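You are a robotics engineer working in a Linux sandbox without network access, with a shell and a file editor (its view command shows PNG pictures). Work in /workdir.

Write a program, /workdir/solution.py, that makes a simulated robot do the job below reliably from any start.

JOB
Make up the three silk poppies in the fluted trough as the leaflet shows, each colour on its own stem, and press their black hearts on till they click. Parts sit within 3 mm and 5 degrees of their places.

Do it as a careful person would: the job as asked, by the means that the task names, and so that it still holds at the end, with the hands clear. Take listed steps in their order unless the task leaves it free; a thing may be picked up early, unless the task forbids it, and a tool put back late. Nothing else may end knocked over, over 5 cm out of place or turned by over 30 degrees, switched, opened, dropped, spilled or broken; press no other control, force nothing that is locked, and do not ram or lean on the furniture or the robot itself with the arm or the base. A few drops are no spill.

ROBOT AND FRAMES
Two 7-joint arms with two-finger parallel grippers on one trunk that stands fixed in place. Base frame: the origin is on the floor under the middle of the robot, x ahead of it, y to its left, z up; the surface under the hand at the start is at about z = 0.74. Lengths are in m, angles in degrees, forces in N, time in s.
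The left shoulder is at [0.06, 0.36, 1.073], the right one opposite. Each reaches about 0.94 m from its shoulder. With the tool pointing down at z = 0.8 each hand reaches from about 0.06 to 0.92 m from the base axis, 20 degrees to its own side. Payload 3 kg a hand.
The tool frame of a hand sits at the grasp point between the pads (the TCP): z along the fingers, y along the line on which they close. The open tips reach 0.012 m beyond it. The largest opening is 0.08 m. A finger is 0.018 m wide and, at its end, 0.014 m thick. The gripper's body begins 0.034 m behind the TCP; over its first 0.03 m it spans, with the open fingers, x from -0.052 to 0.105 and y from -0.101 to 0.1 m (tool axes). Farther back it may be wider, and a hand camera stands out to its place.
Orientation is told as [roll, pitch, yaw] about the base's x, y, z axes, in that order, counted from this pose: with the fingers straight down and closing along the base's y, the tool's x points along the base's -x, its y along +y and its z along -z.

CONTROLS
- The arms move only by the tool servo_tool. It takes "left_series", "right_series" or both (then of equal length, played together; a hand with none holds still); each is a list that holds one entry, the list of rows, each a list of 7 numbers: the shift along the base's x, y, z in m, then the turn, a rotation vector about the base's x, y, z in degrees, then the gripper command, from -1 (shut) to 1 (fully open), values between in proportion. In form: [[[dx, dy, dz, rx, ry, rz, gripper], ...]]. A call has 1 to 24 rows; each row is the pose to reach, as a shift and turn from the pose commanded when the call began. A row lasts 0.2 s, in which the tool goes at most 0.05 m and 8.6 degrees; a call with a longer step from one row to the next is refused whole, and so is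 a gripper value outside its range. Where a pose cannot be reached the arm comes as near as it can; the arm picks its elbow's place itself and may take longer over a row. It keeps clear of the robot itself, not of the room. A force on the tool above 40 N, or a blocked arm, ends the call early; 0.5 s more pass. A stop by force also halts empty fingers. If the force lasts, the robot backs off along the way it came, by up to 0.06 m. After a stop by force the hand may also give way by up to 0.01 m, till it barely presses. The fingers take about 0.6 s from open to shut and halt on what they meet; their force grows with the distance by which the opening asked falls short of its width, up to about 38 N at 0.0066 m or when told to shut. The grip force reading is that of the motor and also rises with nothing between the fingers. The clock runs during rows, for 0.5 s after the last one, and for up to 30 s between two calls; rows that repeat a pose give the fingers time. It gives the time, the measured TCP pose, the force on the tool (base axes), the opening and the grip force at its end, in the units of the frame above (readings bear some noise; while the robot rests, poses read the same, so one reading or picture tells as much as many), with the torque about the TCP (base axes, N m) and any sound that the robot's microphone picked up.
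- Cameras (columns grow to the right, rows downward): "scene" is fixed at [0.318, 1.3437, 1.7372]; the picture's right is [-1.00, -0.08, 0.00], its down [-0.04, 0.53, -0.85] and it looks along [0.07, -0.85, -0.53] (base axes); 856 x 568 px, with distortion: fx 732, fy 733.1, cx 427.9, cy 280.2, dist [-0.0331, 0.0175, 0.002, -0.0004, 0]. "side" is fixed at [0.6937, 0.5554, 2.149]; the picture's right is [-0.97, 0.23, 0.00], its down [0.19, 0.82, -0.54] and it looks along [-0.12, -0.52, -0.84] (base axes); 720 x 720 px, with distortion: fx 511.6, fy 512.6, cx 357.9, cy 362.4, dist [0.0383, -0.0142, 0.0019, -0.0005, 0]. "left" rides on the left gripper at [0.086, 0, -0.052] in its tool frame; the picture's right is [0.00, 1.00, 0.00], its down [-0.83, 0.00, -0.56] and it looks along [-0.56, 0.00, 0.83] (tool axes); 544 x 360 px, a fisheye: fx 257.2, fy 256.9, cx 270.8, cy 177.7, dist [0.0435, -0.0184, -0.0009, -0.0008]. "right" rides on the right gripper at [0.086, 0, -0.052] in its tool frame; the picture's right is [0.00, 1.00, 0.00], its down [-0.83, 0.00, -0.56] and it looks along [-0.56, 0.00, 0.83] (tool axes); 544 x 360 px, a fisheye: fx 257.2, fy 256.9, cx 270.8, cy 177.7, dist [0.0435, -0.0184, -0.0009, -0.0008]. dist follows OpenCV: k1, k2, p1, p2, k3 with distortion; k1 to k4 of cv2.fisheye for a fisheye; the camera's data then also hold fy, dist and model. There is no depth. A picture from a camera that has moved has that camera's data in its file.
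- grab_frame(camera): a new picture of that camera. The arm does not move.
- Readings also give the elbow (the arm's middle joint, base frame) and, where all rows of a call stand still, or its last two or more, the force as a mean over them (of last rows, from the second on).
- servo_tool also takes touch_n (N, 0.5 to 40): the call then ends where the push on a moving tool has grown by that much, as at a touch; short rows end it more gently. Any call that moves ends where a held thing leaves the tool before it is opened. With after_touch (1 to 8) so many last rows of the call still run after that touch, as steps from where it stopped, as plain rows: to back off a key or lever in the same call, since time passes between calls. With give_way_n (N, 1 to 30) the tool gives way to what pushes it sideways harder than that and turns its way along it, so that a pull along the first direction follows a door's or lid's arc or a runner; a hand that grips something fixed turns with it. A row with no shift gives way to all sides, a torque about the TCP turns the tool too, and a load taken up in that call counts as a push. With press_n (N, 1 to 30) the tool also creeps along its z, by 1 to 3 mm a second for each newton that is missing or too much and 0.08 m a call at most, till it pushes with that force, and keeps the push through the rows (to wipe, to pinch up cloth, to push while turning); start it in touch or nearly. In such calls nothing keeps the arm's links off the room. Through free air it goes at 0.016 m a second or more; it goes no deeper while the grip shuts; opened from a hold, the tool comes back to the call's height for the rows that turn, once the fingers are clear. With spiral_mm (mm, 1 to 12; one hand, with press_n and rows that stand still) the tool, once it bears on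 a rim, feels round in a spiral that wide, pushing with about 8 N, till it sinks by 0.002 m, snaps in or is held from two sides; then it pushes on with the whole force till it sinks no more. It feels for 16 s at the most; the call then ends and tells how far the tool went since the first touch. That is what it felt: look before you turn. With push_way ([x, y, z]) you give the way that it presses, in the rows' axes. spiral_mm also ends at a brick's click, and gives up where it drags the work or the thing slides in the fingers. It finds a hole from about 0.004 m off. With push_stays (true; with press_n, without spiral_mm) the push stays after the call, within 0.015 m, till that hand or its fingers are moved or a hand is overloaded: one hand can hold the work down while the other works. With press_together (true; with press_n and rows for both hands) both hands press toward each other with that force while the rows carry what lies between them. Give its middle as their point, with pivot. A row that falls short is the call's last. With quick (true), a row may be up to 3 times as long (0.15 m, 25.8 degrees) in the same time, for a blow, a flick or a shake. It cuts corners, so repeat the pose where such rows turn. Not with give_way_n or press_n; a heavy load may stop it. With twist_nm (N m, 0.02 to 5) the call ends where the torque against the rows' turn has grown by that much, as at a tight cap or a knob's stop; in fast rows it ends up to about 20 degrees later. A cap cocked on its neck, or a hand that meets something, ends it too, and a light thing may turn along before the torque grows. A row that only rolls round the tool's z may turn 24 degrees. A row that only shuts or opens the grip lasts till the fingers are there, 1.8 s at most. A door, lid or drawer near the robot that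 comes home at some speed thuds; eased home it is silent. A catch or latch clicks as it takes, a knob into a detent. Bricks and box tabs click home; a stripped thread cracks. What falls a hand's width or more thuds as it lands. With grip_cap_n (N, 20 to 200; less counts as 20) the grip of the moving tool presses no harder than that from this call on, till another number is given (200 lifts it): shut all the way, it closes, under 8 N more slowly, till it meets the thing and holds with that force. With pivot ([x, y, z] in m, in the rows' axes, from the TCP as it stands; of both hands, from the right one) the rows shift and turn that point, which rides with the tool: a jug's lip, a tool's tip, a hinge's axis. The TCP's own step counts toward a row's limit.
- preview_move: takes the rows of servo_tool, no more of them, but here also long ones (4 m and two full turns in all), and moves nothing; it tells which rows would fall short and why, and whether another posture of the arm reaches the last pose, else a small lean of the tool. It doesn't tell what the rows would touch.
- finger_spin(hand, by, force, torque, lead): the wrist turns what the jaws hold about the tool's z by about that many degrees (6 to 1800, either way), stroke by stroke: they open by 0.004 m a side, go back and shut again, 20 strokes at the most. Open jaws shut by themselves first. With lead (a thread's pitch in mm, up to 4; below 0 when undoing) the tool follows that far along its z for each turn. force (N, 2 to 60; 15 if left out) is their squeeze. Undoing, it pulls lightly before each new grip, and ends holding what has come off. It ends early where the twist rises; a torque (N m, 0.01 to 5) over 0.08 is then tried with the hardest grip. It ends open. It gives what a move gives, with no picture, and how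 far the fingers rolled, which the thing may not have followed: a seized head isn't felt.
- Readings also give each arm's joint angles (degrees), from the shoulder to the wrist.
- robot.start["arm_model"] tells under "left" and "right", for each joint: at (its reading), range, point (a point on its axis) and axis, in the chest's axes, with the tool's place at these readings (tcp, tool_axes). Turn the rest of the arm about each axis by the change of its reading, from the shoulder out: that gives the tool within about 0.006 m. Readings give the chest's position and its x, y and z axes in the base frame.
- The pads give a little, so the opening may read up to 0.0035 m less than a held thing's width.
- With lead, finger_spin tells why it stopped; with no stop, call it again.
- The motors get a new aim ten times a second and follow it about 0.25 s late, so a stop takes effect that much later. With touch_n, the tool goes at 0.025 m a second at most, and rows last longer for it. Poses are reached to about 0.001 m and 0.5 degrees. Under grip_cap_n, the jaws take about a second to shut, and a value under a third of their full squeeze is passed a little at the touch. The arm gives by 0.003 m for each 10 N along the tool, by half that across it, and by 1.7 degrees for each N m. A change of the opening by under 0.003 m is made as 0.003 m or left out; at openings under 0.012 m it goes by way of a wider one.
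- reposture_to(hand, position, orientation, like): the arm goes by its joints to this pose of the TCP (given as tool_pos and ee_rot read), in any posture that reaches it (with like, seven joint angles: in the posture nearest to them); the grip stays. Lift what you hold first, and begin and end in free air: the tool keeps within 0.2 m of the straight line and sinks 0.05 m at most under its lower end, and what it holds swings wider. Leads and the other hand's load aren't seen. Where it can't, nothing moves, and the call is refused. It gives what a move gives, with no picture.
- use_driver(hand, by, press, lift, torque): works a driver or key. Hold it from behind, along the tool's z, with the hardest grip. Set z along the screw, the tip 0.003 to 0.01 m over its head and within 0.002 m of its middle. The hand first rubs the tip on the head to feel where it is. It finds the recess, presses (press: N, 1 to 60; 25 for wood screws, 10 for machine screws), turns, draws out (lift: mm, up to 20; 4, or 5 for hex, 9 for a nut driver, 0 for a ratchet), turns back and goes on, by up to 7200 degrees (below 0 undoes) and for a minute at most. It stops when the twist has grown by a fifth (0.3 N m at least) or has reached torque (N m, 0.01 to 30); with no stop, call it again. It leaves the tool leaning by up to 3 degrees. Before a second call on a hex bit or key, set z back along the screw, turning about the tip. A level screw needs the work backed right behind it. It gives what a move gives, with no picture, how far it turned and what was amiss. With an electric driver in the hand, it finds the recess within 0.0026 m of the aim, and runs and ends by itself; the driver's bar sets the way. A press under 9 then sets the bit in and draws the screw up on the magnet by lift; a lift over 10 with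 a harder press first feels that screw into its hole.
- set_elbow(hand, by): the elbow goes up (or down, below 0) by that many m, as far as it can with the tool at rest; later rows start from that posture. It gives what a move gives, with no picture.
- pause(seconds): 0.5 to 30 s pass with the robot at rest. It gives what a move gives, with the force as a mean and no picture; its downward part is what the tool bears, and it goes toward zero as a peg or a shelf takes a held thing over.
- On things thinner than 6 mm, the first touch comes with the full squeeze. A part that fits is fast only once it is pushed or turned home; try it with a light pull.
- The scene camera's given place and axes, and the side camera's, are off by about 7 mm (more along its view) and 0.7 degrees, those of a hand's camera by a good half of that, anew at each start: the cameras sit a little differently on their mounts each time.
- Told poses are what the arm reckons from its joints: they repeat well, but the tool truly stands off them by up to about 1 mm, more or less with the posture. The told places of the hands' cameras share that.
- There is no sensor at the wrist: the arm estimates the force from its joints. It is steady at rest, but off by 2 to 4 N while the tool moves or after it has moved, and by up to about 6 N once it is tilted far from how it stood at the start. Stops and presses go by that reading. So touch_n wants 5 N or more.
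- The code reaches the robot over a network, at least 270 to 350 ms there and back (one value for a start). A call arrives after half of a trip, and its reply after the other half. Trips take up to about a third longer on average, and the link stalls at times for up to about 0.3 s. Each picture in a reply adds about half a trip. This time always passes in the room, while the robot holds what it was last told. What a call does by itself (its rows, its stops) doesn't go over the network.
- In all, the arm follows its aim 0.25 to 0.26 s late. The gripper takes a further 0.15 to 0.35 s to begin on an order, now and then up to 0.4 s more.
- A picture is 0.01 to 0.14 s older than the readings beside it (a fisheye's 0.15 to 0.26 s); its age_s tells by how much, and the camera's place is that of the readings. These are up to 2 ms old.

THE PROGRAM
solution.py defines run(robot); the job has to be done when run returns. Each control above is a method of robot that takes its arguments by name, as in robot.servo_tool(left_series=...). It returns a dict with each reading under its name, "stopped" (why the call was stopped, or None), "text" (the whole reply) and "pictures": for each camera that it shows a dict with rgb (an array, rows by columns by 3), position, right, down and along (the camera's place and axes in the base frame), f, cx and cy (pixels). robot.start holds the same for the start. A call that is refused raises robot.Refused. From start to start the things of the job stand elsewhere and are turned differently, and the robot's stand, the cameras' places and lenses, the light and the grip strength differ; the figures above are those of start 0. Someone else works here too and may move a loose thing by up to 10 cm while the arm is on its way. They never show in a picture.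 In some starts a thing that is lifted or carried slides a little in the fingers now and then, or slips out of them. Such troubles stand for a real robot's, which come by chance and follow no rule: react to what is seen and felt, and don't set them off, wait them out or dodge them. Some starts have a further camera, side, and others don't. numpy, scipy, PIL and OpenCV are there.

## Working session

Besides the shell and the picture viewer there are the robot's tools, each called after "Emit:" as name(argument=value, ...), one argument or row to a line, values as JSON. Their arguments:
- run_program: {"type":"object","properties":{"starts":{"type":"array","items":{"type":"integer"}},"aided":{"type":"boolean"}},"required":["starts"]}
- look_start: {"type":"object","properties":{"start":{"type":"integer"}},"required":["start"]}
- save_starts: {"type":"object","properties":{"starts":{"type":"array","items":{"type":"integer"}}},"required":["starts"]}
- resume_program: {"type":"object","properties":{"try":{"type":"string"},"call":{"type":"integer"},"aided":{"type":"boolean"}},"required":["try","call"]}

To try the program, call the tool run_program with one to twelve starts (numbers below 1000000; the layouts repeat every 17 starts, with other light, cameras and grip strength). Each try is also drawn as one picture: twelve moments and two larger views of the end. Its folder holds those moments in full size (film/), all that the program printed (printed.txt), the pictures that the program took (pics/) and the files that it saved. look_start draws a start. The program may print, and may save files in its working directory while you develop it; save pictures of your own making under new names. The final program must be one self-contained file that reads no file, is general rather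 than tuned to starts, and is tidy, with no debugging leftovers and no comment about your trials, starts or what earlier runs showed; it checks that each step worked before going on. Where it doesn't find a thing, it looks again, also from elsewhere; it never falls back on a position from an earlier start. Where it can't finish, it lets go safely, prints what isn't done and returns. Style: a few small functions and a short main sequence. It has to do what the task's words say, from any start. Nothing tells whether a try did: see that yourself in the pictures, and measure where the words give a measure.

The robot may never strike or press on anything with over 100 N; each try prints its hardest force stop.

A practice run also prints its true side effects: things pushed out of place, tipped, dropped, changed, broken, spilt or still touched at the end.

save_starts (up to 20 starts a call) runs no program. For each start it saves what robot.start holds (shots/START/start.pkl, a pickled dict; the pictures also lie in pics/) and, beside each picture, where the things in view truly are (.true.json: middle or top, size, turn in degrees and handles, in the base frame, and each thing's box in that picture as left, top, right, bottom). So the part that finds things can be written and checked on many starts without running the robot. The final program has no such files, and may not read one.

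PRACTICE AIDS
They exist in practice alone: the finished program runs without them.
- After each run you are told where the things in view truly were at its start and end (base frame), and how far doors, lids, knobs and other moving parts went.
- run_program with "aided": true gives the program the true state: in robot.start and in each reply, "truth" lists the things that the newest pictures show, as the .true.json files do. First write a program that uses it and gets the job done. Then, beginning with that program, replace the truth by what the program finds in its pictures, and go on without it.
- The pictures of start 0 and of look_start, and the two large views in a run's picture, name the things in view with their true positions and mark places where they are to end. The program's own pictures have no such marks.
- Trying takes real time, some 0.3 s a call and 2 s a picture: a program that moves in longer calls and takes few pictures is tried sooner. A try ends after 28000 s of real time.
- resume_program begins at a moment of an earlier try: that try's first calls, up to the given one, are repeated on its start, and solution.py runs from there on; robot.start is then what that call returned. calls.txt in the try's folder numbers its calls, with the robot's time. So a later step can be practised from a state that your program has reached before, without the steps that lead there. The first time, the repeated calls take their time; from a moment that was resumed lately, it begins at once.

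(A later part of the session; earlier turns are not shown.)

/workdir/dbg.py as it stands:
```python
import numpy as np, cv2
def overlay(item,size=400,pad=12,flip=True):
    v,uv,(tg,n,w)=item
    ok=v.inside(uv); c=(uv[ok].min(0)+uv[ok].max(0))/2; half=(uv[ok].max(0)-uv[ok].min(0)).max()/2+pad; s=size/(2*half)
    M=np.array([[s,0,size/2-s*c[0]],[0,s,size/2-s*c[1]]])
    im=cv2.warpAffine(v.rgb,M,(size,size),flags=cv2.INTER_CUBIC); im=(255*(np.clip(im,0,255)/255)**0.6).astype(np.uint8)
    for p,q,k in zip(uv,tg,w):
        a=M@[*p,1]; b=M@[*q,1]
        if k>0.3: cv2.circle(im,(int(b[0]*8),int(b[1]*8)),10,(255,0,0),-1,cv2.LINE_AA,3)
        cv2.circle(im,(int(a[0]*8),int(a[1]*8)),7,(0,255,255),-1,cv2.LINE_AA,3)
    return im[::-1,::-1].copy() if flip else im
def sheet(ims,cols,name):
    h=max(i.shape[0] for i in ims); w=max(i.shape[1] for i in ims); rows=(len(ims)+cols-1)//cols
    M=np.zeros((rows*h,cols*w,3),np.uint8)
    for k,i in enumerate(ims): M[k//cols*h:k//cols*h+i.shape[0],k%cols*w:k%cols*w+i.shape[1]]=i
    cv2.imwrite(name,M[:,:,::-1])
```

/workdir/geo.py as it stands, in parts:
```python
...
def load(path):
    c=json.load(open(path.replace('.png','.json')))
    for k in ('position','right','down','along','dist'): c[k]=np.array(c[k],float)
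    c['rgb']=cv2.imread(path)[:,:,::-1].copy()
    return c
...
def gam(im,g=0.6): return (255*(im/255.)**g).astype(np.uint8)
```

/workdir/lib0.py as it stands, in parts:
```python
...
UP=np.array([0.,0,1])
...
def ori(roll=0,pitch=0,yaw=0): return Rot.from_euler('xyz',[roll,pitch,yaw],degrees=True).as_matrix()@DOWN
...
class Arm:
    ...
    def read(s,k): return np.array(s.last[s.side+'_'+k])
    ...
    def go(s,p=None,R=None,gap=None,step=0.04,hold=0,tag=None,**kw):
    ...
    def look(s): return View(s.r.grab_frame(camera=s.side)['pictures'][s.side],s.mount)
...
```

View /workdir/v/leaf016.png

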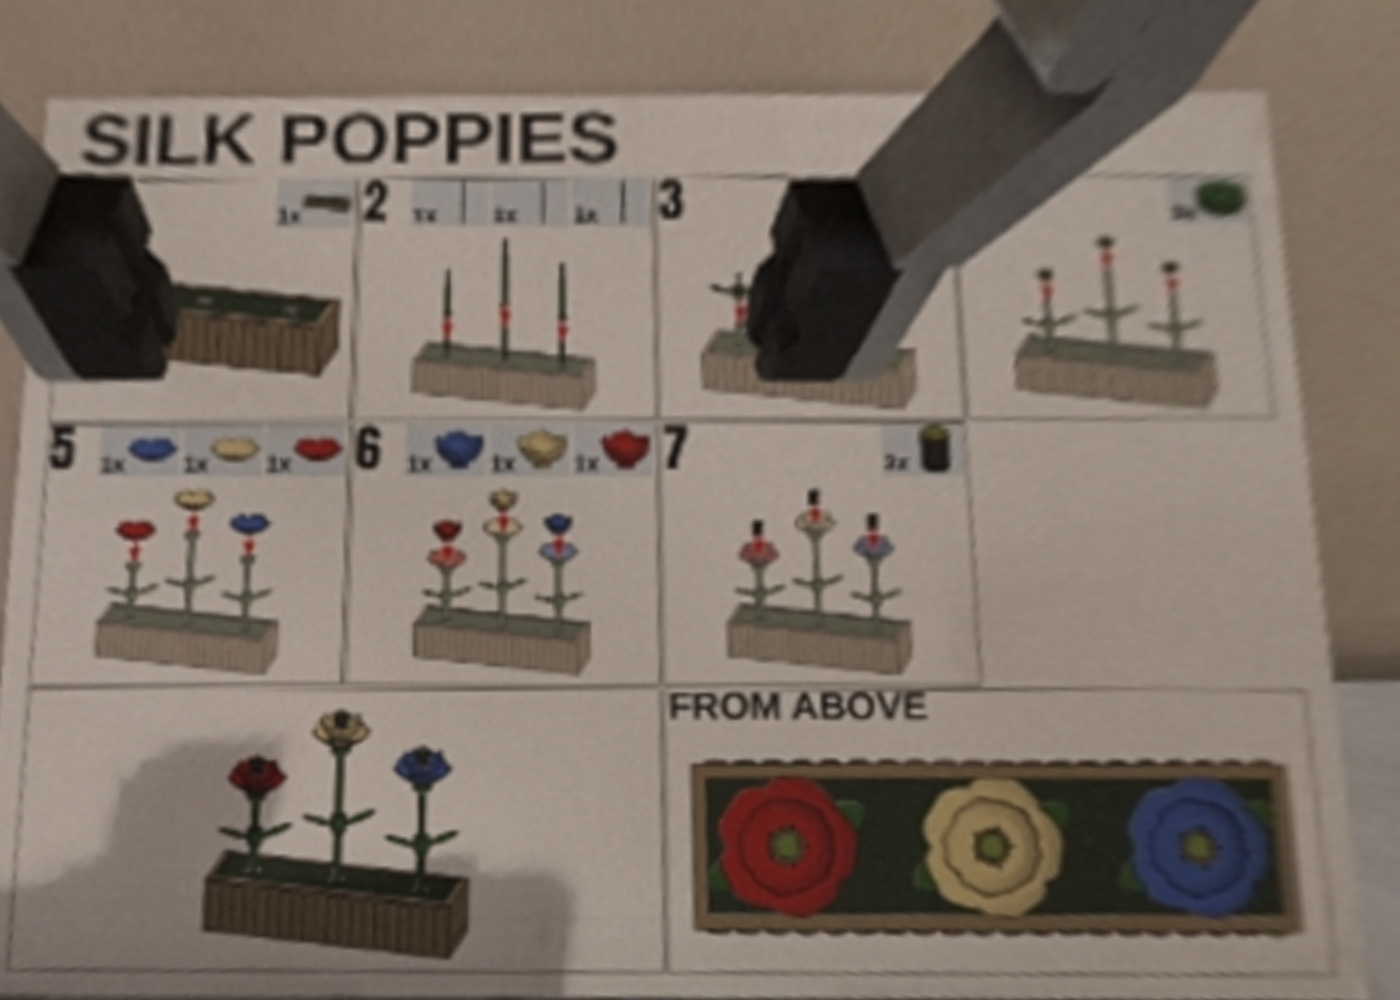

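```bash
cd /workdir && head -c 1500 runs/012_start9/printed.txt; echo; ls runs/012_start9 runs/011_start9; tail -5 runs/012_start9/calls.txt; cat runs/011_start9/printed.txt | tail -30; ls runs/011_start9/*.py
```

```text
{'stopped': None, 'text': 'right hand would fall short: row 2 (row 2: the arm is stretched; short by 0.058 m and 0.0 degrees; no clear posture reaches the last pose from here)', 'right hand would fall short': 'row 2 (row 2: the arm is stretched; short by 0.058 m and 0.0 degrees; no clear posture reaches the last pose from here)', 'pictures': {}}
{'stopped': None, 'text': 'right hand would fall short: row 2 (row 2: joint 2, 7 at its end (1 is at the shoulder); short by 0.001 m and 9.0 degrees; another posture of the arm reaches the last pose)', 'right hand would fall short': 'row 2 (row 2: joint 2, 7 at its end (1 is at the shoulder); short by 0.001 m and 9.0 degrees; another posture of the arm reaches the last pose)', 'pictures': {}}
{'stopped': None, 'text': 'every row is in reach', 'every row is in reach': '', 'pictures': {}}
grip r 571.8 [0.5888, -0.3364, 0.7666] F [0.7, -0.8, 0.3] gap 0.0357 32.7  []
up r 575.7 [0.5892, -0.3358, 1.0159] F [1.6, -1.1, -0.3] gap 0.0357 32.6  []
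[0.59, -0.336, 1.0] -31.0 0
back r 580.5 [0.5883, -0.3366, 1.0153] F [0.9, 0.2, -0.5] gap 0.0357 32.4  []
down r 583.7 [0.5886, -0.3366, 0.7664] F [1.7, -0.2, 3.2] gap 0.0353 31.7  []
[0.589, -0.337, 0.751] -29.0 0
grip r 588.7 [0.5884, -0.3369, 0.7664] F [2.3, -0.6, 0.1] gap 0.0357 18.4  []
up r 592.8 [0.5887, -0.3357, 1.0157] F [1.1, -2.6, -0.5] gap 0.0357 18.5  []
[0.59, -0.336, 1.0] -28.0 0
back r 597.6 [0.5882, -0.3371, 1.0163] F [0.4, 0.6, -0.7] gap 0.0357 18.0  []
down r 600.8 [0.5884, -0.3379
runs/011_start9:
calls.txt
e.pkl
film
film.png
pics
printed.txt
solution.py

runs/012_start9:
calls.txt
film
film.png
pics
printed.txt
solution.py
430 665.7 s servo_tool
431 668.6 s servo_tool
432 669.7 s servo_tool
433 671.7 s servo_tool
434 672.0 s grab_frame
  0.0 |   3.1  3.2  0.3  0.2  0.1 0.0555
  0.8 |   3.2  3.0  0.5  0.6  0.4 0.0555
  1.6 |   3.1  3.1  2.9  3.1  2.9 0.0552
{'name': 'wide petal ring', 'centre': [0.714, -0.032, 0.968], 'size': [0.057, 0.054, 0.016], 'yaw': 2.0, 'tilt': 1, 'foot_top_z': [0.96, 0.977]}
down r 556.7 [0.7132, -0.0332, 0.9547] F [-0.2, -3.0, 0.9] gap 0.0552 17.5 stopped in row 2 (right hand): the force on the tool changed by as much as was asked; the  ["stopped in row 2 (right hand): the force on the tool changed by as much as was asked; the commanded pose now lies on the row's line, as far along as the tool got"]
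{'name': 'wide petal ring', 'centre': [0.713, -0.034, 0.944], 'size': [0.057, 0.054, 0.016], 'yaw': 2.0, 'tilt': 1, 'foot_top_z': [0.936, 0.953]}
open r 559.7 [0.7131, -0.0331, 0.9548] F [-0.2, -2.9, 0.4] gap 0.0753 0.1  []
{'name': 'wide petal ring', 'centre': [0.713, -0.034, 0.944], 'size': [0.057, 0.054, 0.016], 'yaw': 2.0, 'tilt': 0, 'foot_top_z': [0.936, 0.952]}
{'name': 'long stem', 'centre': [0.713, -0.034, 0.856], 'size': [0.012, 0.012, 0.196], 'yaw': -109.0, 'tilt': 0, 'foot_top_z': [0.758, 0.954]}
grip r 571.9 [0.5886, -0.3361, 0.7668] F [0.4, -3.2, 0.4] gap 0.0363 17.6  []
STOP r 576.3 [0.5887, -0.3364, 0.921] F [1.2, 0.0, -1.0] gap 0.0149 0.1 stopped in row 4 (right hand): the held thing left the tool; the commanded pose is now the ['stopped in row 4 (right hand): the held thing left the tool; the commanded pose is now the measured one']
{'name': 'small petal cup', 'centre': [0.57, -0.328, 0.753], 'size': [0.04, 0.038, 0.022], 'yaw': 96.0, 'tilt': 47, 'foot_top_z': [0.726, 0.78]}
{'name': 'small petal cup', 'centre': [0.599, -0.208, 0.751], 'size': [0.04, 0.038, 0.022], 'yaw': -39.0, 'tilt': 0, 'foot_top_z': [0.74, 0.762]}
 -1.6 |   0.0  0.2  0.1  0.2 -0.4 0.0
 -0.8 |   0.2  0.1  0.1  0.0  0.0 0.0
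  0.0 |  -0.1 -0.2  0.3  0.1 -0.1 0.0
  0.8 |   0.0  0.1 -0.3 -0.1 -0.1 0.0
  1.6 |  -0.1 -0.4 -0.1  0.3 -0.5 0.0
{'name': 'small petal cup', 'centre': [0.599, -0.208, 0.751], 'size': [0.04, 0.038, 0.022], 'yaw': -39.0, 'tilt': 0, 'foot_top_z': [0.74, 0.762]}
down r 670.5 [0.714, -0.0336, 0.968] F [1.1, 0.7, 0.8] gap 0.0 18.5 stopped in row 2 (right hand): the force on the tool changed by as much as was asked; the  ["stopped in row 2 (right hand): the force on the tool changed by as much as was asked; the commanded pose now lies on the row's line, as far along as the tool got"]
{'name': 'small petal cup', 'centre': [0.599, -0.208, 0.751], 'size': [0.04, 0.038, 0.022], 'yaw': -39.0, 'tilt': 0, 'foot_top_z': [0.74, 0.762]}
open r 673.9 [0.7137, -0.0336, 0.9678] F [0.9, 0.9, -0.6] gap 0.0601 0.1  []
{'name': 'small petal cup', 'centre': [0.599, -0.208, 0.751], 'size': [0.04, 0.038, 0.022], 'yaw': -39.0, 'tilt': 0, 'foot_top_z': [0.74, 0.762]}
{'name': 'long stem', 'centre': [0.713, -0.034, 0.856], 'size': [0.012, 0.012, 0.196], 'yaw': -109.0, 'tilt': 0, 'foot_top_z': [0.758, 0.954]}
grip l 688.3 [0.6373, 0.3295, 0.7671] F [1.1, 0.7, -1.3] gap 0.0139 18.2  []
 -2.0 |   3.1  3.3  0.3  3.1  3.2 0.0139
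 -1.0 |   3.1  3.2  3.1  3.1  3.1 0.0139
  0.0 |   3.0  2.9  1.6  2.9  3.0 0.0139
  1.0 |   2.6  2.9  2.6  2.5  2.2 0.0139
  2.0 |   2.3  2.4  0.4 -0.5 -0.5 0.0139
runs/011_start9/solution.py
```

```bash
cd /workdir && cat runs/012_start9/calls.txt | head -20; python3 -c "
import json;d=json.load(open('shots/9/pics/000_side.true.json'));print(json.dumps(d)[:2500])"; cat runs/010_start9/printed.txt | cut -c1-200 | tail -40
```

```text
1 2.2 s servo_tool
2 5.5 s servo_tool
3 7.3 s servo_tool
4 7.7 s grab_frame
5 10.7 s servo_tool
6 11.1 s grab_frame
7 13.6 s servo_tool
8 13.9 s grab_frame
9 16.5 s servo_tool
10 16.9 s grab_frame
11 19.2 s servo_tool
12 19.6 s grab_frame
13 23.0 s servo_tool
14 25.6 s servo_tool
15 26.0 s grab_frame
16 27.6 s servo_tool
17 27.9 s grab_frame
18 29.9 s servo_tool
19 31.4 s servo_tool
20 31.8 s grab_frame
{"time_s": 0.0, "things": [{"name": "fluted trough", "centre": [0.713, -0.034, 0.767], "size": [0.248, 0.068, 0.054], "yaw": -102.0, "tilt": 0, "foot_top_z": [0.74, 0.794], "box": [262, 420, 293, 516]}, {"name": "short stem", "centre": [0.86, 0.198, 0.812], "size": [0.012, 0.012, 0.136], "yaw": -90.0, "tilt": 0, "foot_top_z": [0.744, 0.88], "box": [225, 556, 236, 572]}, {"name": "leaf pair", "centre": [0.791, 0.153, 0.748], "size": [0.073, 0.015, 0.017], "yaw": -77.0, "tilt": 0, "foot_top_z": [0.74, 0.757], "box": [254, 531, 269, 558]}, {"name": "flower calyx", "centre": [0.603, 0.04, 0.744], "size": [0.019, 0.019, 0.009], "yaw": -98.0, "tilt": 0, "foot_top_z": [0.74, 0.749], "box": [322, 480, 329, 488]}, {"name": "wide petal ring", "centre": [0.785, -0.326, 0.748], "size": [0.057, 0.054, 0.016], "yaw": -73.0, "tilt": 0, "foot_top_z": [0.74, 0.756], "box": [226, 377, 246, 393]}, {"name": "small petal cup", "centre": [0.595, -0.417, 0.751],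 "size": [0.04, 0.038, 0.022], "yaw": -95.0, "tilt": 0, "foot_top_z": [0.74, 0.762], "box": [287, 341, 300, 352]}, {"name": "long stem", "centre": [0.86, 0.299, 0.842], "size": [0.012, 0.012, 0.196], "yaw": -90.0, "tilt": 2, "foot_top_z": [0.744, 0.94], "box": [223, 595, 243, 619]}, {"name": "leaf pair", "centre": [0.748, 0.253, 0.748], "size": [0.073, 0.015, 0.017], "yaw": -49.0, "tilt": 0, "foot_top_z": [0.74, 0.757], "box": [274, 571, 299, 591]}, {"name": "flower calyx", "centre": [0.744, 0.139, 0.744], "size": [0.019, 0.019, 0.009], "yaw": -63.0, "tilt": 0, "foot_top_z": [0.74, 0.749], "box": [275, 531, 283, 539]}, {"name": "wide petal ring", "centre": [0.855, -0.457, 0.748], "size": [0.057, 0.054, 0.016], "yaw": -43.0, "tilt": 0, "foot_top_z": [0.74, 0.756], "box": [199, 347, 217, 362]}, {"name": "small petal cup", "centre": [0.599, -0.208, 0.751], "size": [0.04, 0.038, 0.022], "yaw": -39.0, "tilt": 0, "foot_top_z": [0.74, 0.762], "box": [300, 396, 314, 409]}, {"name": "medium stem", "centre": [0.86, 0.247, 0.827], "size": [0.012, 0.012, 0.166], "yaw": -90.0, "tilt": 2, "foot_top_z": [0.744, 0.91], "box": [225, 573, 239, 595]}, {"name": "leaf pair", "centre": [0.671, 0.389, 0.748], "size": [0.073, 0.015, 0.017], "yaw": 2.0, "tilt": 0, "foot_top_z": [0.74, 0.757], "box": [316, 626, 346, 641]}, {"name": "flower calyx", "centre": [0.671, 0.213, 0.744], "size": [0.019, 0.019, 0.009], "yaw": -27.0, "tilt": 0, "foot_top_z": [0.74, 0.749], "box": [310, 552, 318, 561]}, {"name": "wide petal ring", "centre": [0.773, -0.217, 0
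grip l 149.3 [0.6707, 0.388, 0.7604] F [1.0, 1.6, -0.6] gap 0.0139 17.9  []
 -2.4 |   0.4  0.7  0.6  0.6  1.0 0.0139
 -1.2 |   3.5  0.9  0.7  1.0  0.3 0.0139
  0.0 |   0.9  0.7  0.4  0.4  0.8 0.0139
  1.2 |   3.5  1.0  0.6  0.2  3.4 0.0139
  2.4 |   3.5  3.6  0.9  0.6  3.5 0.0139
down l 247.1 [0.7137, -0.033, 0.9297] F [0.1, -1.3, -1.0] gap 0.0139 18.4  []
{'name': 'leaf pair', 'centre': [0.713, -0.034, 0.918], 'size': [0.073, 0.015, 0.017], 'yaw': -77.0, 'tilt': 0, 'foot_top_z': [0.909, 0.927]}
open l 250.1 [0.7136, -0.033, 0.9297] F [0.0, -1.2, -0.9] gap 0.0301 0.2  []
{'name': 'leaf pair', 'centre': [0.713, -0.034, 0.854], 'size': [0.073, 0.015, 0.017], 'yaw': -77.0, 'tilt': 0, 'foot_top_z': [0.846, 0.863]}
{'name': 'long stem', 'centre': [0.713, -0.034, 0.856], 'size': [0.012, 0.012, 0.196], 'yaw': -108.0, 'tilt': 0, 'foot_top_z': [0.758, 0.954]}
grip l 261.4 [0.6711, 0.2139, 0.7569] F [0.7, 1.1, -1.3] gap 0.0177 18.1  []
 -1.8 |   4.1  3.8  4.0  3.8  4.0  4.0  3.9 0.0177
 -1.2 |   4.1  3.9  3.8  0.7  0.8  3.8  3.8 0.0174
 -0.6 |   3.9  4.0  0.9  0.6  0.7  3.8  0.8 0.0174
  0.0 |   4.0  3.7  3.9  0.3  0.4  0.9  0.4 0.0174
  0.6 |   4.0  3.9  3.8  0.7  1.1  1.2  3.8 0.0174
  1.2 |   4.0  4.1  3.8  3.7  3.7  3.6  3.7 0.0174
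  1.8 |   3.7  3.8  3.6  3.8  3.8  3.7  3.5 0.0174
down l 439.9 [0.7133, -0.0337, 0.9424] F [1.4, 1.8, -1.3] gap 0.0174 17.3 stopped in row 2 (left hand): the force on the tool changed by as much as was asked; the c ["stopped in row 2 (left hand): the
{'name': 'flower calyx', 'centre': [0.713, -0.034, 0.932], 'size': [0.019, 0.019, 0.009], 'yaw': -40.0, 'tilt': 1, 'foot_top_z': [0.927, 0.937]}
open l 443.0 [0.7133, -0.0335, 0.9429] F [1.1, 1.7, -1.2] gap 0.0304 0.1  []
{'name': 'flower calyx', 'centre': [0.713, -0.034, 0.931], 'size': [0.019, 0.019, 0.009], 'yaw': -40.0, 'tilt': 0, 'foot_top_z': [0.927, 0.936]}
{'name': 'long stem', 'centre': [0.713, -0.034, 0.856], 'size': [0.012, 0.012, 0.196], 'yaw': -109.0, 'tilt': 0, 'foot_top_z': [0.758, 0.954]}
```

```bash
cd /workdir && diff lib0.py runs/011_start9/solution.py; cat runs/011_start9/printed.txt | cut -c1-200 | head -12; diff lib0.py runs/010_start9/solution.py; cat runs/007_start9/printed.txt | cut -c1-220 | head
```

```text
112a113,150
> def tell(robot,name,near):
>     ts=[t for t in robot.grab_frame(camera='side')['truth'] if name in t['name']]
>     t=min(ts,key=lambda t:np.linalg.norm(np.array(t['centre'][:2])-near[:2])); print(t)
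> def scan(A,c,head,n,pitch,depth=0.003):
>     f=np.array([np.cos(np.radians(head)),np.sin(np.radians(head)),0]); s=np.cross(UP,f); ok=[]
>     for a in np.arange(-n,n+1)*pitch:
>         row=''
>         for b in np.arange(-n,n+1)*pitch:
>             o=a*f+b*s
>             rows=[[*(c+o+[0,0,z]-A.p),0,0,0,A.g] for z in (0.006,0.006,0.002,0.0,-depth/2,-depth,-depth)]
>             A.last=A.r.servo_tool(**{A.side+'_series':[[[float(x) for x in r] for r in rows]]}); A.p=c+o+[0,0,-depth]
>             lag=A.read('tool_pos')[2]-A.p[2]; row+='%5.1f'%(lag*1000)
>             if lag<0.001: ok.append(o)
>             A.go(c+o+[0,0,0.006])
>         print('%5.1f |'%(a*1000),row,A.read('finger_gap'))
>     return np.mean(ok,0) if ok else None
> def run(robot):
>     L=Arm(robot,'left'); R=Arm(robot,'right')
>     L.mount=np.r_[np.array([2.07,0.26,-7.57])/1000,np.radians([.15,.1,.08])]
>     log=[]
> 
>     L.go([0.55,0.35,1.05],ori())
>     tip=np.array([0.7133,-0.0335,0.954])
>     def pick(A,xy,z,Rg,gap):
>         A.go([*xy,1.02],Rg,gap=gap); A.go([*xy,z+0.03]); A.go([*xy,z]); log.append(A.look().pic); A.go(gap=0,hold=2,grip_cap_n=20,tag='grip'); A.go([*xy,z+0.05]); log.append(A.look().pic); A.go([*xy,1.02])
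>     for name,xy,z,gap,head in (('ring',(0.773,-0.217),0.759,0.075,10),('cup',(0.589,-0.337),0.766,0.06,10)):
>         pick(R,xy,z,ori(0,-20,head),gap); tell(robot,name,R.p)
>         R.go(tip+[0,0,0.06],ori(0,-20,30)); c=tip+[0,0,z-0.74]; R.go(c+[0,0,0.006]); log.append(R.look().pic); tell(robot,name,tip)
>         o=scan(R,c,30,2,0.0008); log.append(R.look().pic); tell(robot,name,tip)
>         if o is None: break
>         R.go(c+o+[0,0,0.006]); R.go(c+o-[0,0,0.04],touch_n=7,tag='down'); tell(robot,name,tip); log.append(R.look().pic)
>         R.go(gap=gap,hold=2,tag='open'); tell(robot,name,tip); tell(robot,'long',tip)
>         R.go(R.p+[0,0,0.06]); log.append(R.look().pic)
>     R.go([0.55,-0.35,1.05],ori())
>     pick(L,(0.638,0.328),0.767,ori(0,-10,-20),0.035)
>     L.go(tip+[0,0,0.06],ori(0,-10,-30)); c=tip+[0,0,0.027]; L.go(c+[0,0,0.006]); log.append(L.look().pic)
>     o=scan(L,c,-30,2,0.001); log.append(L.look().pic)
>     pickle.dump(log,open('e.pkl','wb'))
grip r 458.1 [0.7729, -0.217, 0.7588] F [0.4, -2.9, -0.2] gap 0.0558 20.1  []
{'name': 'wide petal ring', 'centre': [0.772, -0.218, 1.009], 'size': [0.057, 0.054, 0.016], 'yaw': -15.0, 'tilt': 0, 'foot_top_z': [1.001, 1.017]}
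{'name': 'wide petal ring', 'centre': [0.714, -0.034, 0.968], 'size': [0.057, 0.054, 0.016], 'yaw': 3.0, 'tilt': 0, 'foot_top_z': [0.96, 0.976]}
 -1.6 |   3.3  3.5  0.3  3.2  3.4 0.0555
 -0.8 |   3.2  3.0  0.4  0.3  3.1 0.0555
  0.0 |   3.1  3.2  0.3  0.2  0.1 0.0555
  0.8 |   3.2  3.0  0.5  0.6  0.4 0.0555
  1.6 |   3.1  3.1  2.9  3.1  2.9 0.0552
{'name': 'wide petal ring', 'centre': [0.714, -0.032, 0.968], 'size': [0.057, 0.054, 0.016], 'yaw': 2.0, 'tilt': 1, 'foot_top_z': [0.96, 0.977]}
down r 556.7 [0.7132, -0.0332, 0.9547] F [-0.2, -3.0, 0.9] gap 0.0552 17.5 stopped in row 2 (right hand): the force on the tool changed by as much as was asked; the  ["stopped in row 2 (right hand): t
{'name': 'wide petal ring', 'centre': [0.713, -0.034, 0.944], 'size': [0.057, 0.054, 0.016], 'yaw': 2.0, 'tilt': 1, 'foot_top_z': [0.936, 0.953]}
open r 559.7 [0.7131, -0.0331, 0.9548] F [-0.2, -2.9, 0.4] gap 0.0753 0.1  []
112a113,150
> def tell(robot,name,near):
>     ts=[t for t in robot.grab_frame(camera='side')['truth'] if name in t['name']]
>     t=min(ts,key=lambda t:np.linalg.norm(np.array(t['centre'][:2])-near[:2])); print(t)
> def scan(A,c,head,n,pitch,depth=0.003):
>     f=np.array([np.cos(np.radians(head)),np.sin(np.radians(head)),0]); s=np.cross(UP,f); ok=[]
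>     for a in np.arange(-n,n+1)*pitch:
>         row=''
>         for b in np.arange(-n,n+1)*pitch:
>             o=a*f+b*s
>             rows=[[*(c+o+[0,0,z]-A.p),0,0,0,A.g] for z in (0.006,0.006,0.002,0.0,-depth/2,-depth,-depth)]
>             A.last=A.r.servo_tool(**{A.side+'_series':[[[float(x) for x in r] for r in rows]]}); A.p=c+o+[0,0,-depth]
>             lag=A.read('tool_pos')[2]-A.p[2]; row+='%5.1f'%(lag*1000)
>             if lag<0.001: ok.append(o)
>             A.go(c+o+[0,0,0.006])
>         print('%5.1f |'%(a*1000),row,A.read('finger_gap'))
>     return np.mean(ok,0) if ok else None
> def run(robot):
>     L=Arm(robot,'left'); R=Arm(robot,'right')
>     L.mount=np.r_[np.array([2.07,0.26,-7.57])/1000,np.radians([.15,.1,.08])]
>     log=[]
>     R.go([0.55,-0.35,1.0],ori())
>     tip=np.array([0.7133,-0.0335,0.954])
>     def pick(A,xy,z,Rg,gap):
>         A.go([*xy,1.02],Rg,gap=gap); A.go([*xy,z+0.03]); A.go([*xy,z]); A.go(gap=0,hold=2,grip_cap_n=20,tag='grip'); A.go([*xy,z+0.05]); log.append(A.look().pic); A.go([*xy,1.02])
>     pick(L,(0.671,0.389),0.760,ori(0,-20,2),0.035)
>     L.go(tip+[0,0,0.06],ori(0,-20,-77)); c=tip+[0,0,0.020]; L.go(c+[0,0,0.006]); log.append(L.look().pic)
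>     o=scan(L,c,-77,2,0.0012)
>     L.go(c+o+[0,0,0.006]); L.go(c+o-[0,0,0.045],step=0.01,tag='down'); tell(robot,'leaf',tip); log.append(L.look().pic)
>     L.go(gap=0.03,hold=2,tag='open'); tell(robot,'leaf',tip); tell(robot,'long',tip); log.append(L.look().pic)
>     L.go(L.p+[0,0,0.09])
>     pick(L,(0.671,0.213),0.756,ori(0,-20,-20),0.035)
>     L.go(tip+[0,0,0.06],ori(0,-20,-30)); c=tip+[0,0,0.016]; L.go(c+[0,0,0.006]); log.append(L.look().pic)
>     o=scan(L,c,-30,3,0.0006); log.append(L.look().pic)
>     if o is not None:
>         L.go(c+o+[0,0,0.006]); L.go(c+o-[0,0,0.04],touch_n=7,tag='down'); tell(robot,'calyx',tip); log.append(L.look().pic)
>         L.go(gap=0.03,hold=2,tag='open'); tell(robot,'calyx',tip); tell(robot,'long',tip)
>         L.go(L.p+[0,0,0.06]); log.append(L.look().pic)
>     pickle.dump(log,open('e.pkl','wb'))
cal 14 0.17 [ 2.07  0.26 -7.57] [0.15 0.1  0.08] [[0.7318, 0.0509, 0.7927], [0.7133, -0.0331, 0.7924], [0.6945, -0.1165, 0.7925]]
grip l 34.7 [0.86, 0.2985, 0.9092] F [-1.7, 3.4, -1.0] gap 0.0059 32.8  []
lift l 37.1 [0.8599, 0.2975, 0.9491] F [0.7, 0.1, -5.0] gap 0.0062 32.9  []
```

View /workdir/runs/012_start9/film.png

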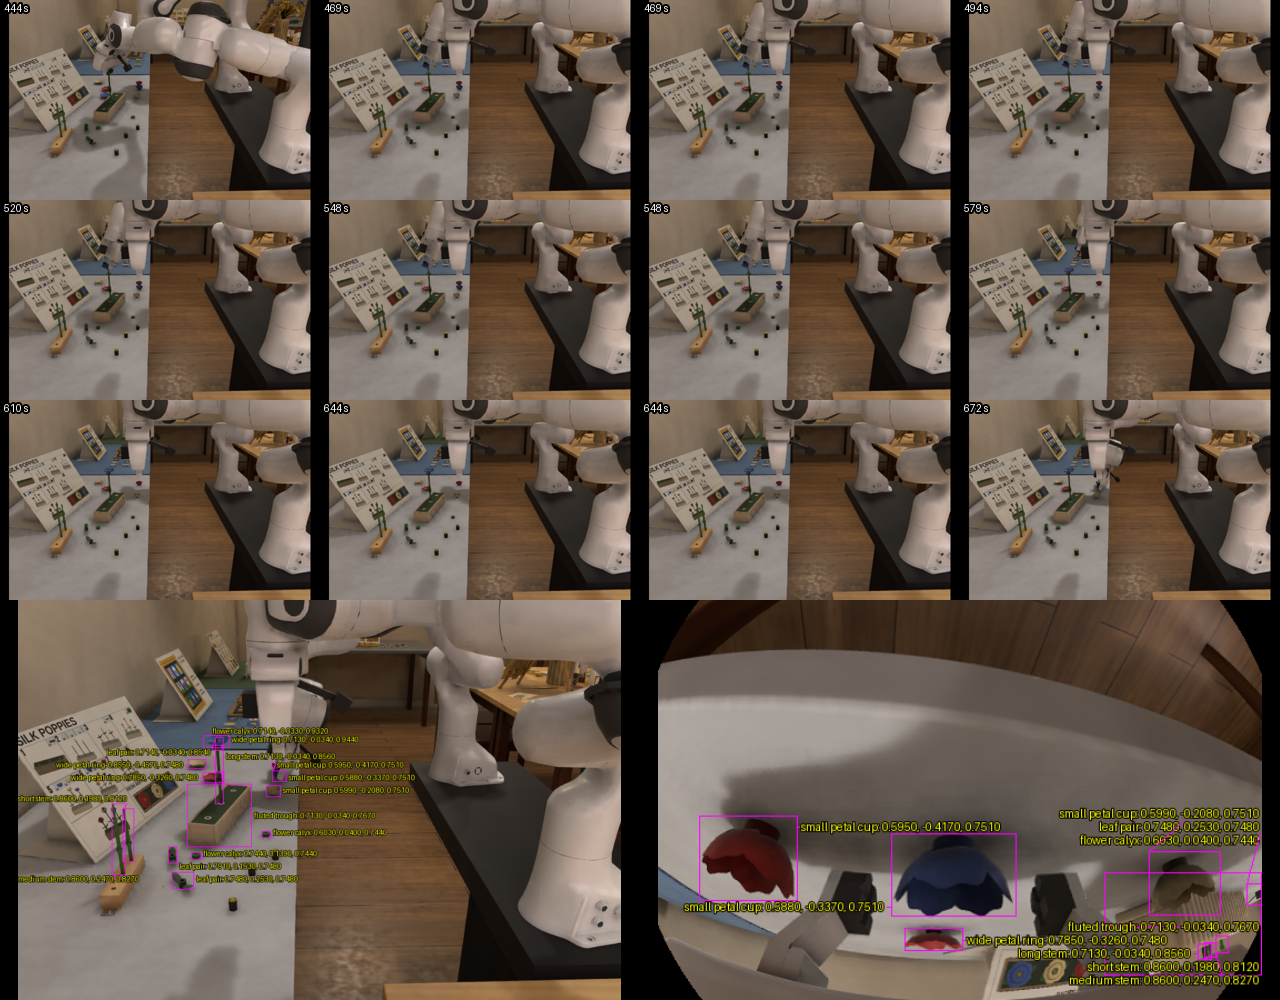

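```bash
cd /workdir && cat > t_exp.py <<'E'
def tell(robot,name,near):
    ts=[t for t in robot.grab_frame(camera='side')['truth'] if name in t['name']]
    t=min(ts,key=lambda t:np.linalg.norm(np.array(t['centre'][:2])-near[:2])); print(name,t['centre'],t['yaw'],t['tilt'],t['foot_top_z'])
def scan(A,c,head,n,pitch,depth=0.003):
    f=np.array([np.cos(np.radians(head)),np.sin(np.radians(head)),0]); s=np.cross(UP,f); ok=[]
    for a in np.arange(-n,n+1)*pitch:
        row=''
        for b in np.arange(-n,n+1)*pitch:
            o=a*f+b*s
            rows=[[*(c+o+[0,0,z]-A.p),0,0,0,A.g] for z in (0.006,0.006,0.002,0.0,-depth/2,-depth,-depth)]
            A.last=A.r.servo_tool(**{A.side+'_series':[[[float(x) for x in r] for r in rows]]}); A.p=c+o+[0,0,-depth]
            lag=A.read('tool_pos')[2]-A.p[2]; row+='%5.1f'%(lag*1000)
            if lag<0.001: ok.append(o)
            A.go(c+o+[0,0,0.006])
        print('%5.1f |'%(a*1000),row,A.read('finger_gap'))
    return np.mean(ok,0) if ok else None
def run(robot):
    L=Arm(robot,'left'); R=Arm(robot,'right'); log=[]
    p=np.array([0.589,-0.337,0.766]); R.p=p.copy(); R.R=ori(0,-20,10)
    tip=np.array([0.7133,-0.0335,0.954])
    R.go(p+[-0.001,0,0.004]);R.go(p+[-0.001,0,0]);R.go(gap=0,hold=2,grip_cap_n=20,tag='grip'); R.go(R.p+[0,0,0.25]); log.append(R.look().pic)
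    R.go(tip+[0,0,0.06],ori(0,-20,30)); c=tip+[0,0,0.026]; R.go(c+[0,0,0.006]); log.append(R.look().pic); tell(robot,'cup',tip)
    o=scan(R,c,30,2,0.0008); log.append(R.look().pic); tell(robot,'cup',tip)
    R.go(c+o+[0,0,0.006]); R.go(c+o-[0,0,0.03],touch_n=7,tag='down'); tell(robot,'cup',tip); log.append(R.look().pic)
    R.go(gap=0.06,hold=2,tag='open'); tell(robot,'cup',tip); tell(robot,'ring',tip); tell(robot,'long',tip)
    R.go(R.p+[0,0,0.04]); log.append(R.look().pic)
    R.go(tip+[0,0,0.03],ori(0,0,30)); log.append(R.look().pic)
    R.go(tip+[0,0,0.03],ori(0,20,30)); log.append(R.look().pic)
    R.go(R.p+[0,0,0.04]);R.go([0.55,-0.35,1.05],ori())
    L.go([0.638,0.328,1.02],ori(0,-10,-20),gap=0.035);L.go([0.638,0.328,0.80]); log.append(L.look().pic); L.go([0.638,0.328,0.767]); log.append(L.look().pic)
    pickle.dump(log,open('e.pkl','wb'))
E
cat lib0.py t_exp.py > solution.py
```

```text
(no output)
```

Emit:
resume_program(
  try="012_start9",
  call=434,
  aided=true,
)

```text
start 9: the program ran to its end; ended at 798 s after 82 calls; force stops 0; side effects: none; picture: runs/013_start9/film.png
truly, at the start (base frame, m): fluted trough middle [0.713, -0.034, 0.767], turned -102.0 degrees; short stem middle [0.86, 0.198, 0.812], turned -90.0 degrees; leaf pair middle [0.791, 0.153, 0.748], turned -77.0 degrees; flower calyx middle [0.603, 0.04, 0.744], turned -98.0 degrees; wide petal ring middle [0.785, -0.326, 0.748], turned -73.0 degrees; small petal cup middle [0.595, -0.417, 0.751], turned -95.0 degrees; long stem middle [0.86, 0.299, 0.842], turned -90.0 degrees; leaf pair middle [0.748, 0.253, 0.748], turned -49.0 degrees; flower calyx middle [0.744, 0.139, 0.744], turned -63.0 degrees; wide petal ring middle [0.855, -0.457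, 0.748], turned -43.0 degrees; small petal cup middle [0.599, -0.208, 0.751], turned -39.0 degrees; medium stem middle [0.86, 0.247, 0.827], turned -90.0 degrees; leaf pair middle [0.671, 0.389, 0.748], turned 2.0 degrees; flower calyx middle [0.671, 0.213, 0.744], turned -27.0 degrees; wide petal ring middle [0.773, -0.217, 0.748], turned -15.0 degrees; small petal cup middle [0.589, -0.337, 0.751], turned -32.0 degrees
truly, at the end (base frame, m): fluted trough middle [0.713, -0.034, 0.767], turned -102.0 degrees; short stem middle [0.86, 0.198, 0.812], turned -90.0 degrees; leaf pair middle [0.791, 0.153, 0.748], turned -77.0 degrees; flower calyx middle [0.603, 0.04, 0.744], turned -98.0 degrees; wide petal ring middle [0.785, -0.326, 0.748], turned -73.0 degrees; small petal cup middle [0.595, -0.417, 0.751], turned -95.0 degrees; long stem middle [0.713, -0.034, 0.856], turned -109.0 degrees; leaf pair middle [0.748, 0.253, 0.748], turned -49.0 degrees; flower calyx middle [0.744, 0.139, 0.744], turned -63.0 degrees; wide petal ring middle [0.855, -0.457, 0.748], turned -43.0 degrees; small petal cup middle [0.599, -0.208, 0.751], turned -39.0 degrees; medium stem middle [0.86, 0.247, 0.827], turned -90.0 degrees; leaf pair middle [0.714, -0.034, 0.854], turned -75.0 degrees; flower calyx middle [0.713, -0.033, 0.932], turned -56.0 degrees; wide petal ring middle [0.713, -0.034, 0.944], turned 5.0 degrees; small petal cup middle [0.713, -0.034, 0.952], turned -6.0 degrees
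grip r 677.6 [0.5876, -0.3368, 0.7659] F [1.7, -0.6, 1.9] gap 0.0357 18.5  []
cup [0.714, -0.034, 0.972] -6.0 0 [0.961, 0.983]
 -1.6 |   3.0  3.0  2.8  0.4  2.8 0.0357
 -0.8 |   2.7 -0.2  0.3 -0.3  0.3 0.0357
  0.0 |   3.1 -0.3  0.2  2.9  2.8 0.0357
  0.8 |   2.9  2.8  3.1  2.8  2.7 0.0357
  1.6 |   2.7  2.7  2.9  3.0  2.9 0.0357
cup [0.714, -0.031, 0.971] -6.0 0 [0.96, 0.982]
down r 776.5 [0.7128, -0.0335, 0.9665] F [-0.3, 0.4, 0.4] gap 0.0357 18.6 stopped in row 1 (right hand): the force on the tool changed by as much as was asked; the  ["stopped in row 1 (right hand): the force on the tool changed by as much as was asked; the commanded pose now lies on the row's line, as far along as the tool got"]
cup [0.714, -0.034, 0.952] -6.0 0 [0.941, 0.963]
open r 779.5 [0.7122, -0.0335, 0.9663] F [0.0, 0.2, 0.3] gap 0.0598 0.0  []
cup [0.713, -0.034, 0.952] -6.0 0 [0.941, 0.963]
ring [0.713, -0.034, 0.944] 5.0 0 [0.936, 0.952]
long [0.713, -0.034, 0.856] -109.0 0 [0.758, 0.954]
```

```bash
cd /workdir && ls runs/013_start9/pics | grep png; python3 - <<'E'
import pickle,cv2,numpy as np
from geo import *
L=pickle.load(open('runs/013_start9/e.pkl','rb'))
ims=[cv2.resize(gam(p['rgb'],0.7)[::-1,::-1][40:320,112:432],None,fx=1.5,fy=1.5,interpolation=cv2.INTER_CUBIC) for p in L]
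from dbg import sheet
sheet(ims,3,'v/a.png')
E
tail -8 runs/013_start9/calls.txt
```

```text
492_side.png
497_right.png
500_right.png
501_side.png
554_right.png
555_side.png
559_side.png
560_right.png
562_side.png
563_side.png
564_side.png
566_right.png
568_right.png
570_right.png
575_left.png
577_left.png
509 787.1 s grab_frame
510 788.5 s servo_tool
511 791.7 s servo_tool
512 793.9 s servo_tool
513 796.0 s servo_tool
514 796.4 s grab_frame
515 797.7 s servo_tool
516 798.1 s grab_frame
```

View /workdir/v/a.png

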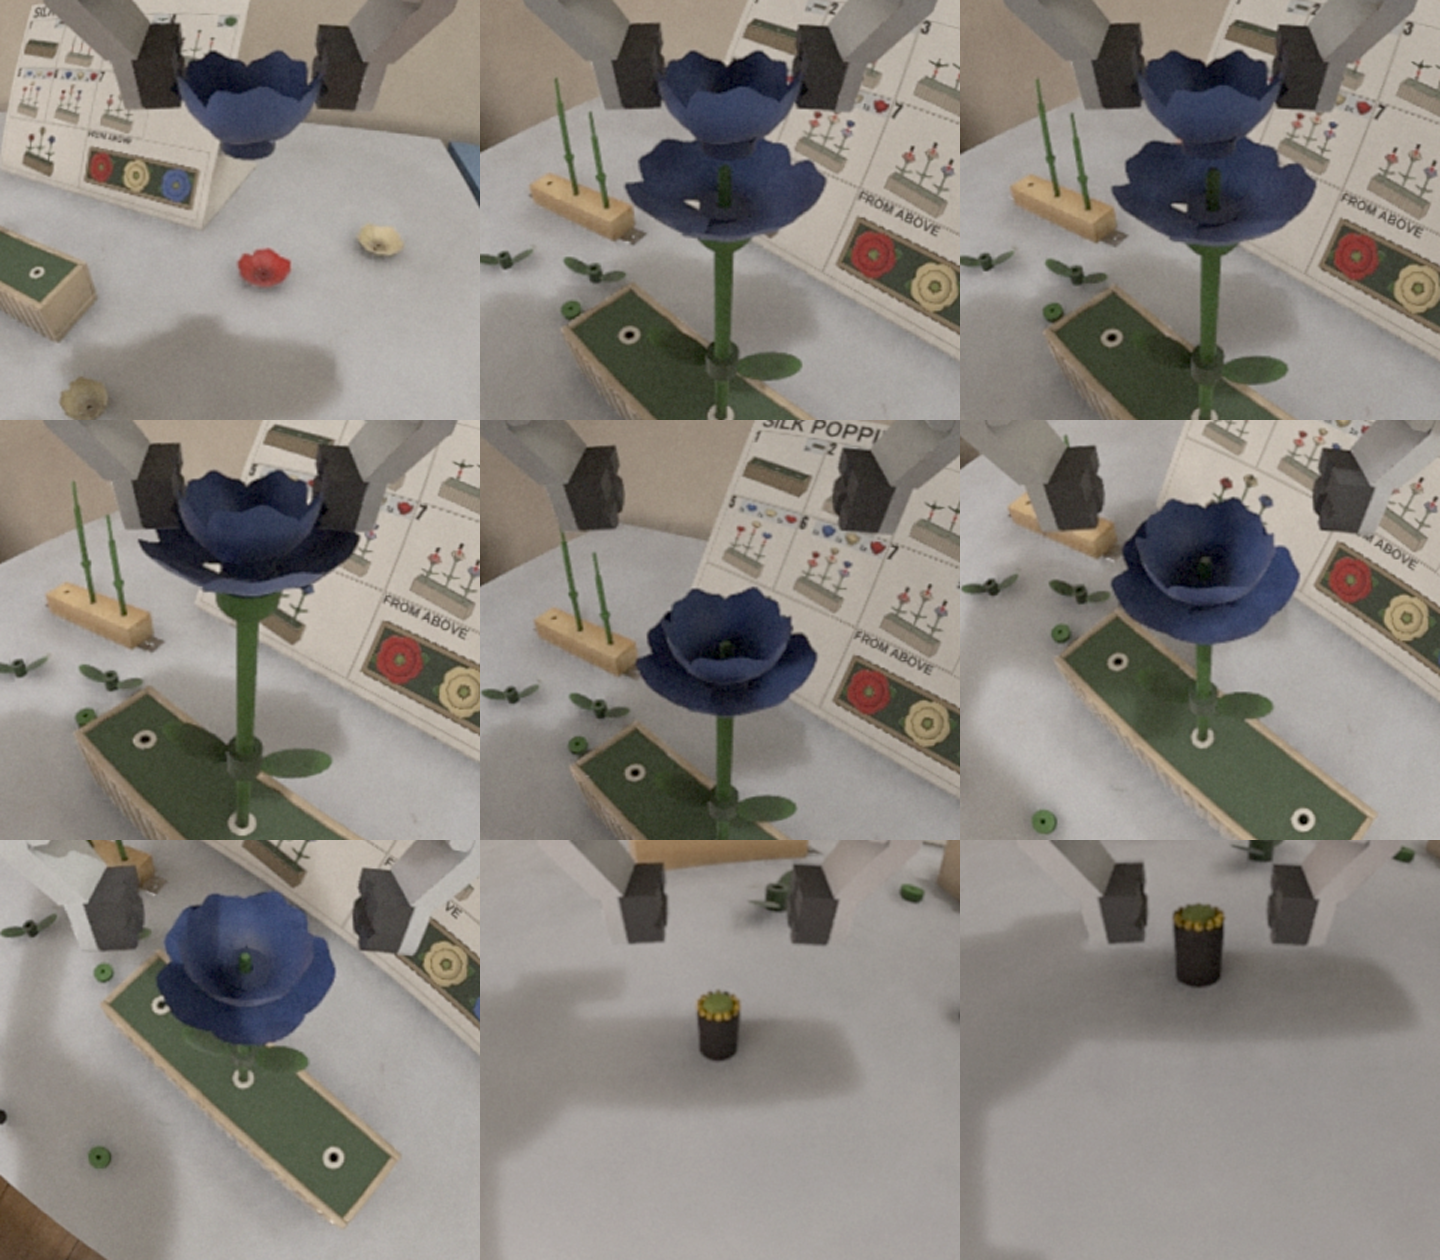

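```bash
cd /workdir
python3 - <<'E'
s=open('t_exp.py').read()
s=s[:s.index('def run')]+'''def run(robot):
    L=Arm(robot,'left'); log=[]
    L.mount=np.r_[np.array([2.07,0.26,-7.57])/1000,np.radians([.15,.1,.08])]
    L.p=np.array([0.638,0.328,0.767]); L.R=ori(0,-10,-20)
    tip=np.array([0.7133,-0.0335,0.954])
    L.go(L.p+[0,0,0.004]); L.go([0.638,0.328,0.765]); L.go(gap=0,hold=2,grip_cap_n=200,tag='grip'); L.go(L.p+[0,0,0.05]); log.append(L.look().pic); L.go(L.p+[0,0,0.2])
    L.go(tip+[0,0,0.06],ori(0,-10,-30)); log.append(L.look().pic); c=tip+[0,0,0.025]; L.go(c+[0,0,0.02]); log.append(L.look().pic); L.go(c+[0,0,0.006]); log.append(L.look().pic)
    o=scan(L,c,-30,1,0.0008,0.002); log.append(L.look().pic)
    pickle.dump(log,open('e.pkl','wb'))
'''
open('t_exp.py','w').write(s)
E
cat lib0.py t_exp.py > solution.py
```

```text
(no output)
```

Emit:
resume_program(
  try="013_start9",
  call=516,
  aided=true,
)

```text
start 9: the program ran to its end; ended at 843 s after 31 calls; force stops 0; side effects: poppy heart2 is still touched; picture: runs/014_start9/film.png
truly, at the start (base frame, m): fluted trough middle [0.713, -0.034, 0.767], turned -102.0 degrees; short stem middle [0.86, 0.198, 0.812], turned -90.0 degrees; leaf pair middle [0.791, 0.153, 0.748], turned -77.0 degrees; flower calyx middle [0.603, 0.04, 0.744], turned -98.0 degrees; wide petal ring middle [0.785, -0.326, 0.748], turned -73.0 degrees; small petal cup middle [0.595, -0.417, 0.751], turned -95.0 degrees; long stem middle [0.86, 0.299, 0.842], turned -90.0 degrees; leaf pair middle [0.748, 0.253, 0.748], turned -49.0 degrees; flower calyx middle [0.744, 0.139, 0.744], turned -63.0 degrees; wide petal ring middle [0.855, -0.457, 0.748], turned -43.0 degrees; small petal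 cup middle [0.599, -0.208, 0.751], turned -39.0 degrees; medium stem middle [0.86, 0.247, 0.827], turned -90.0 degrees; leaf pair middle [0.671, 0.389, 0.748], turned 2.0 degrees; flower calyx middle [0.671, 0.213, 0.744], turned -27.0 degrees; wide petal ring middle [0.773, -0.217, 0.748], turned -15.0 degrees; small petal cup middle [0.589, -0.337, 0.751], turned -32.0 degrees
truly, at the end (base frame, m): fluted trough middle [0.713, -0.034, 0.767], turned -102.0 degrees; short stem middle [0.86, 0.198, 0.812], turned -90.0 degrees; leaf pair middle [0.791, 0.153, 0.748], turned -77.0 degrees; flower calyx middle [0.603, 0.04, 0.744], turned -98.0 degrees; wide petal ring middle [0.785, -0.326, 0.748], turned -73.0 degrees; small petal cup middle [0.595, -0.417, 0.751], turned -95.0 degrees; long stem middle [0.713, -0.034, 0.856], turned -109.0 degrees; leaf pair middle [0.748, 0.253, 0.748], turned -49.0 degrees; flower calyx middle [0.744, 0.139, 0.744], turned -63.0 degrees; wide petal ring middle [0.855, -0.457, 0.748], turned -43.0 degrees; small petal cup middle [0.599, -0.208, 0.751], turned -39.0 degrees; medium stem middle [0.86, 0.247, 0.827], turned -90.0 degrees; leaf pair middle [0.714, -0.033, 0.854], turned -75.0 degrees; flower calyx middle [0.714, -0.033, 0.932], turned -56.0 degrees; wide petal ring middle [0.713, -0.034, 0.944], turned 4.0 degrees; small petal cup middle [0.714, -0.034, 0.952], turned -6.0 degrees
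grip l 801.4 [0.6382, 0.3291, 0.7657] F [3.0, -0.2, -0.7] gap 0.0136 32.7  []
 -0.8 |   2.8  2.7  2.7 0.0136
  0.0 |   2.6  2.7  2.6 0.0136
  0.8 |   2.5  2.5  2.6 0.0136
```

```bash
cd /workdir && cat > shw.py <<'E'
import pickle,cv2,numpy as np,sys
from geo import *
from dbg import sheet
L=pickle.load(open(sys.argv[1],'rb'))
z=float(sys.argv[2]) if len(sys.argv)>2 else 1.5
w=int(240/z); h=int(210/z); cy=int(sys.argv[3]) if len(sys.argv)>3 else 180
ims=[cv2.resize(gam(p['rgb'],0.6)[::-1,::-1][max(cy-h,0):cy+h,272-w:272+w],None,fx=z,fy=z,interpolation=cv2.INTER_CUBIC) for p in L]
sheet(ims,3,'v/a.png')
E
python3 shw.py runs/014_start9/e.pkl 2.5 150; tail -3 runs/014_start9/calls.txt
```

```text
545 841.6 s servo_tool
546 842.7 s servo_tool
547 843.1 s grab_frame
```

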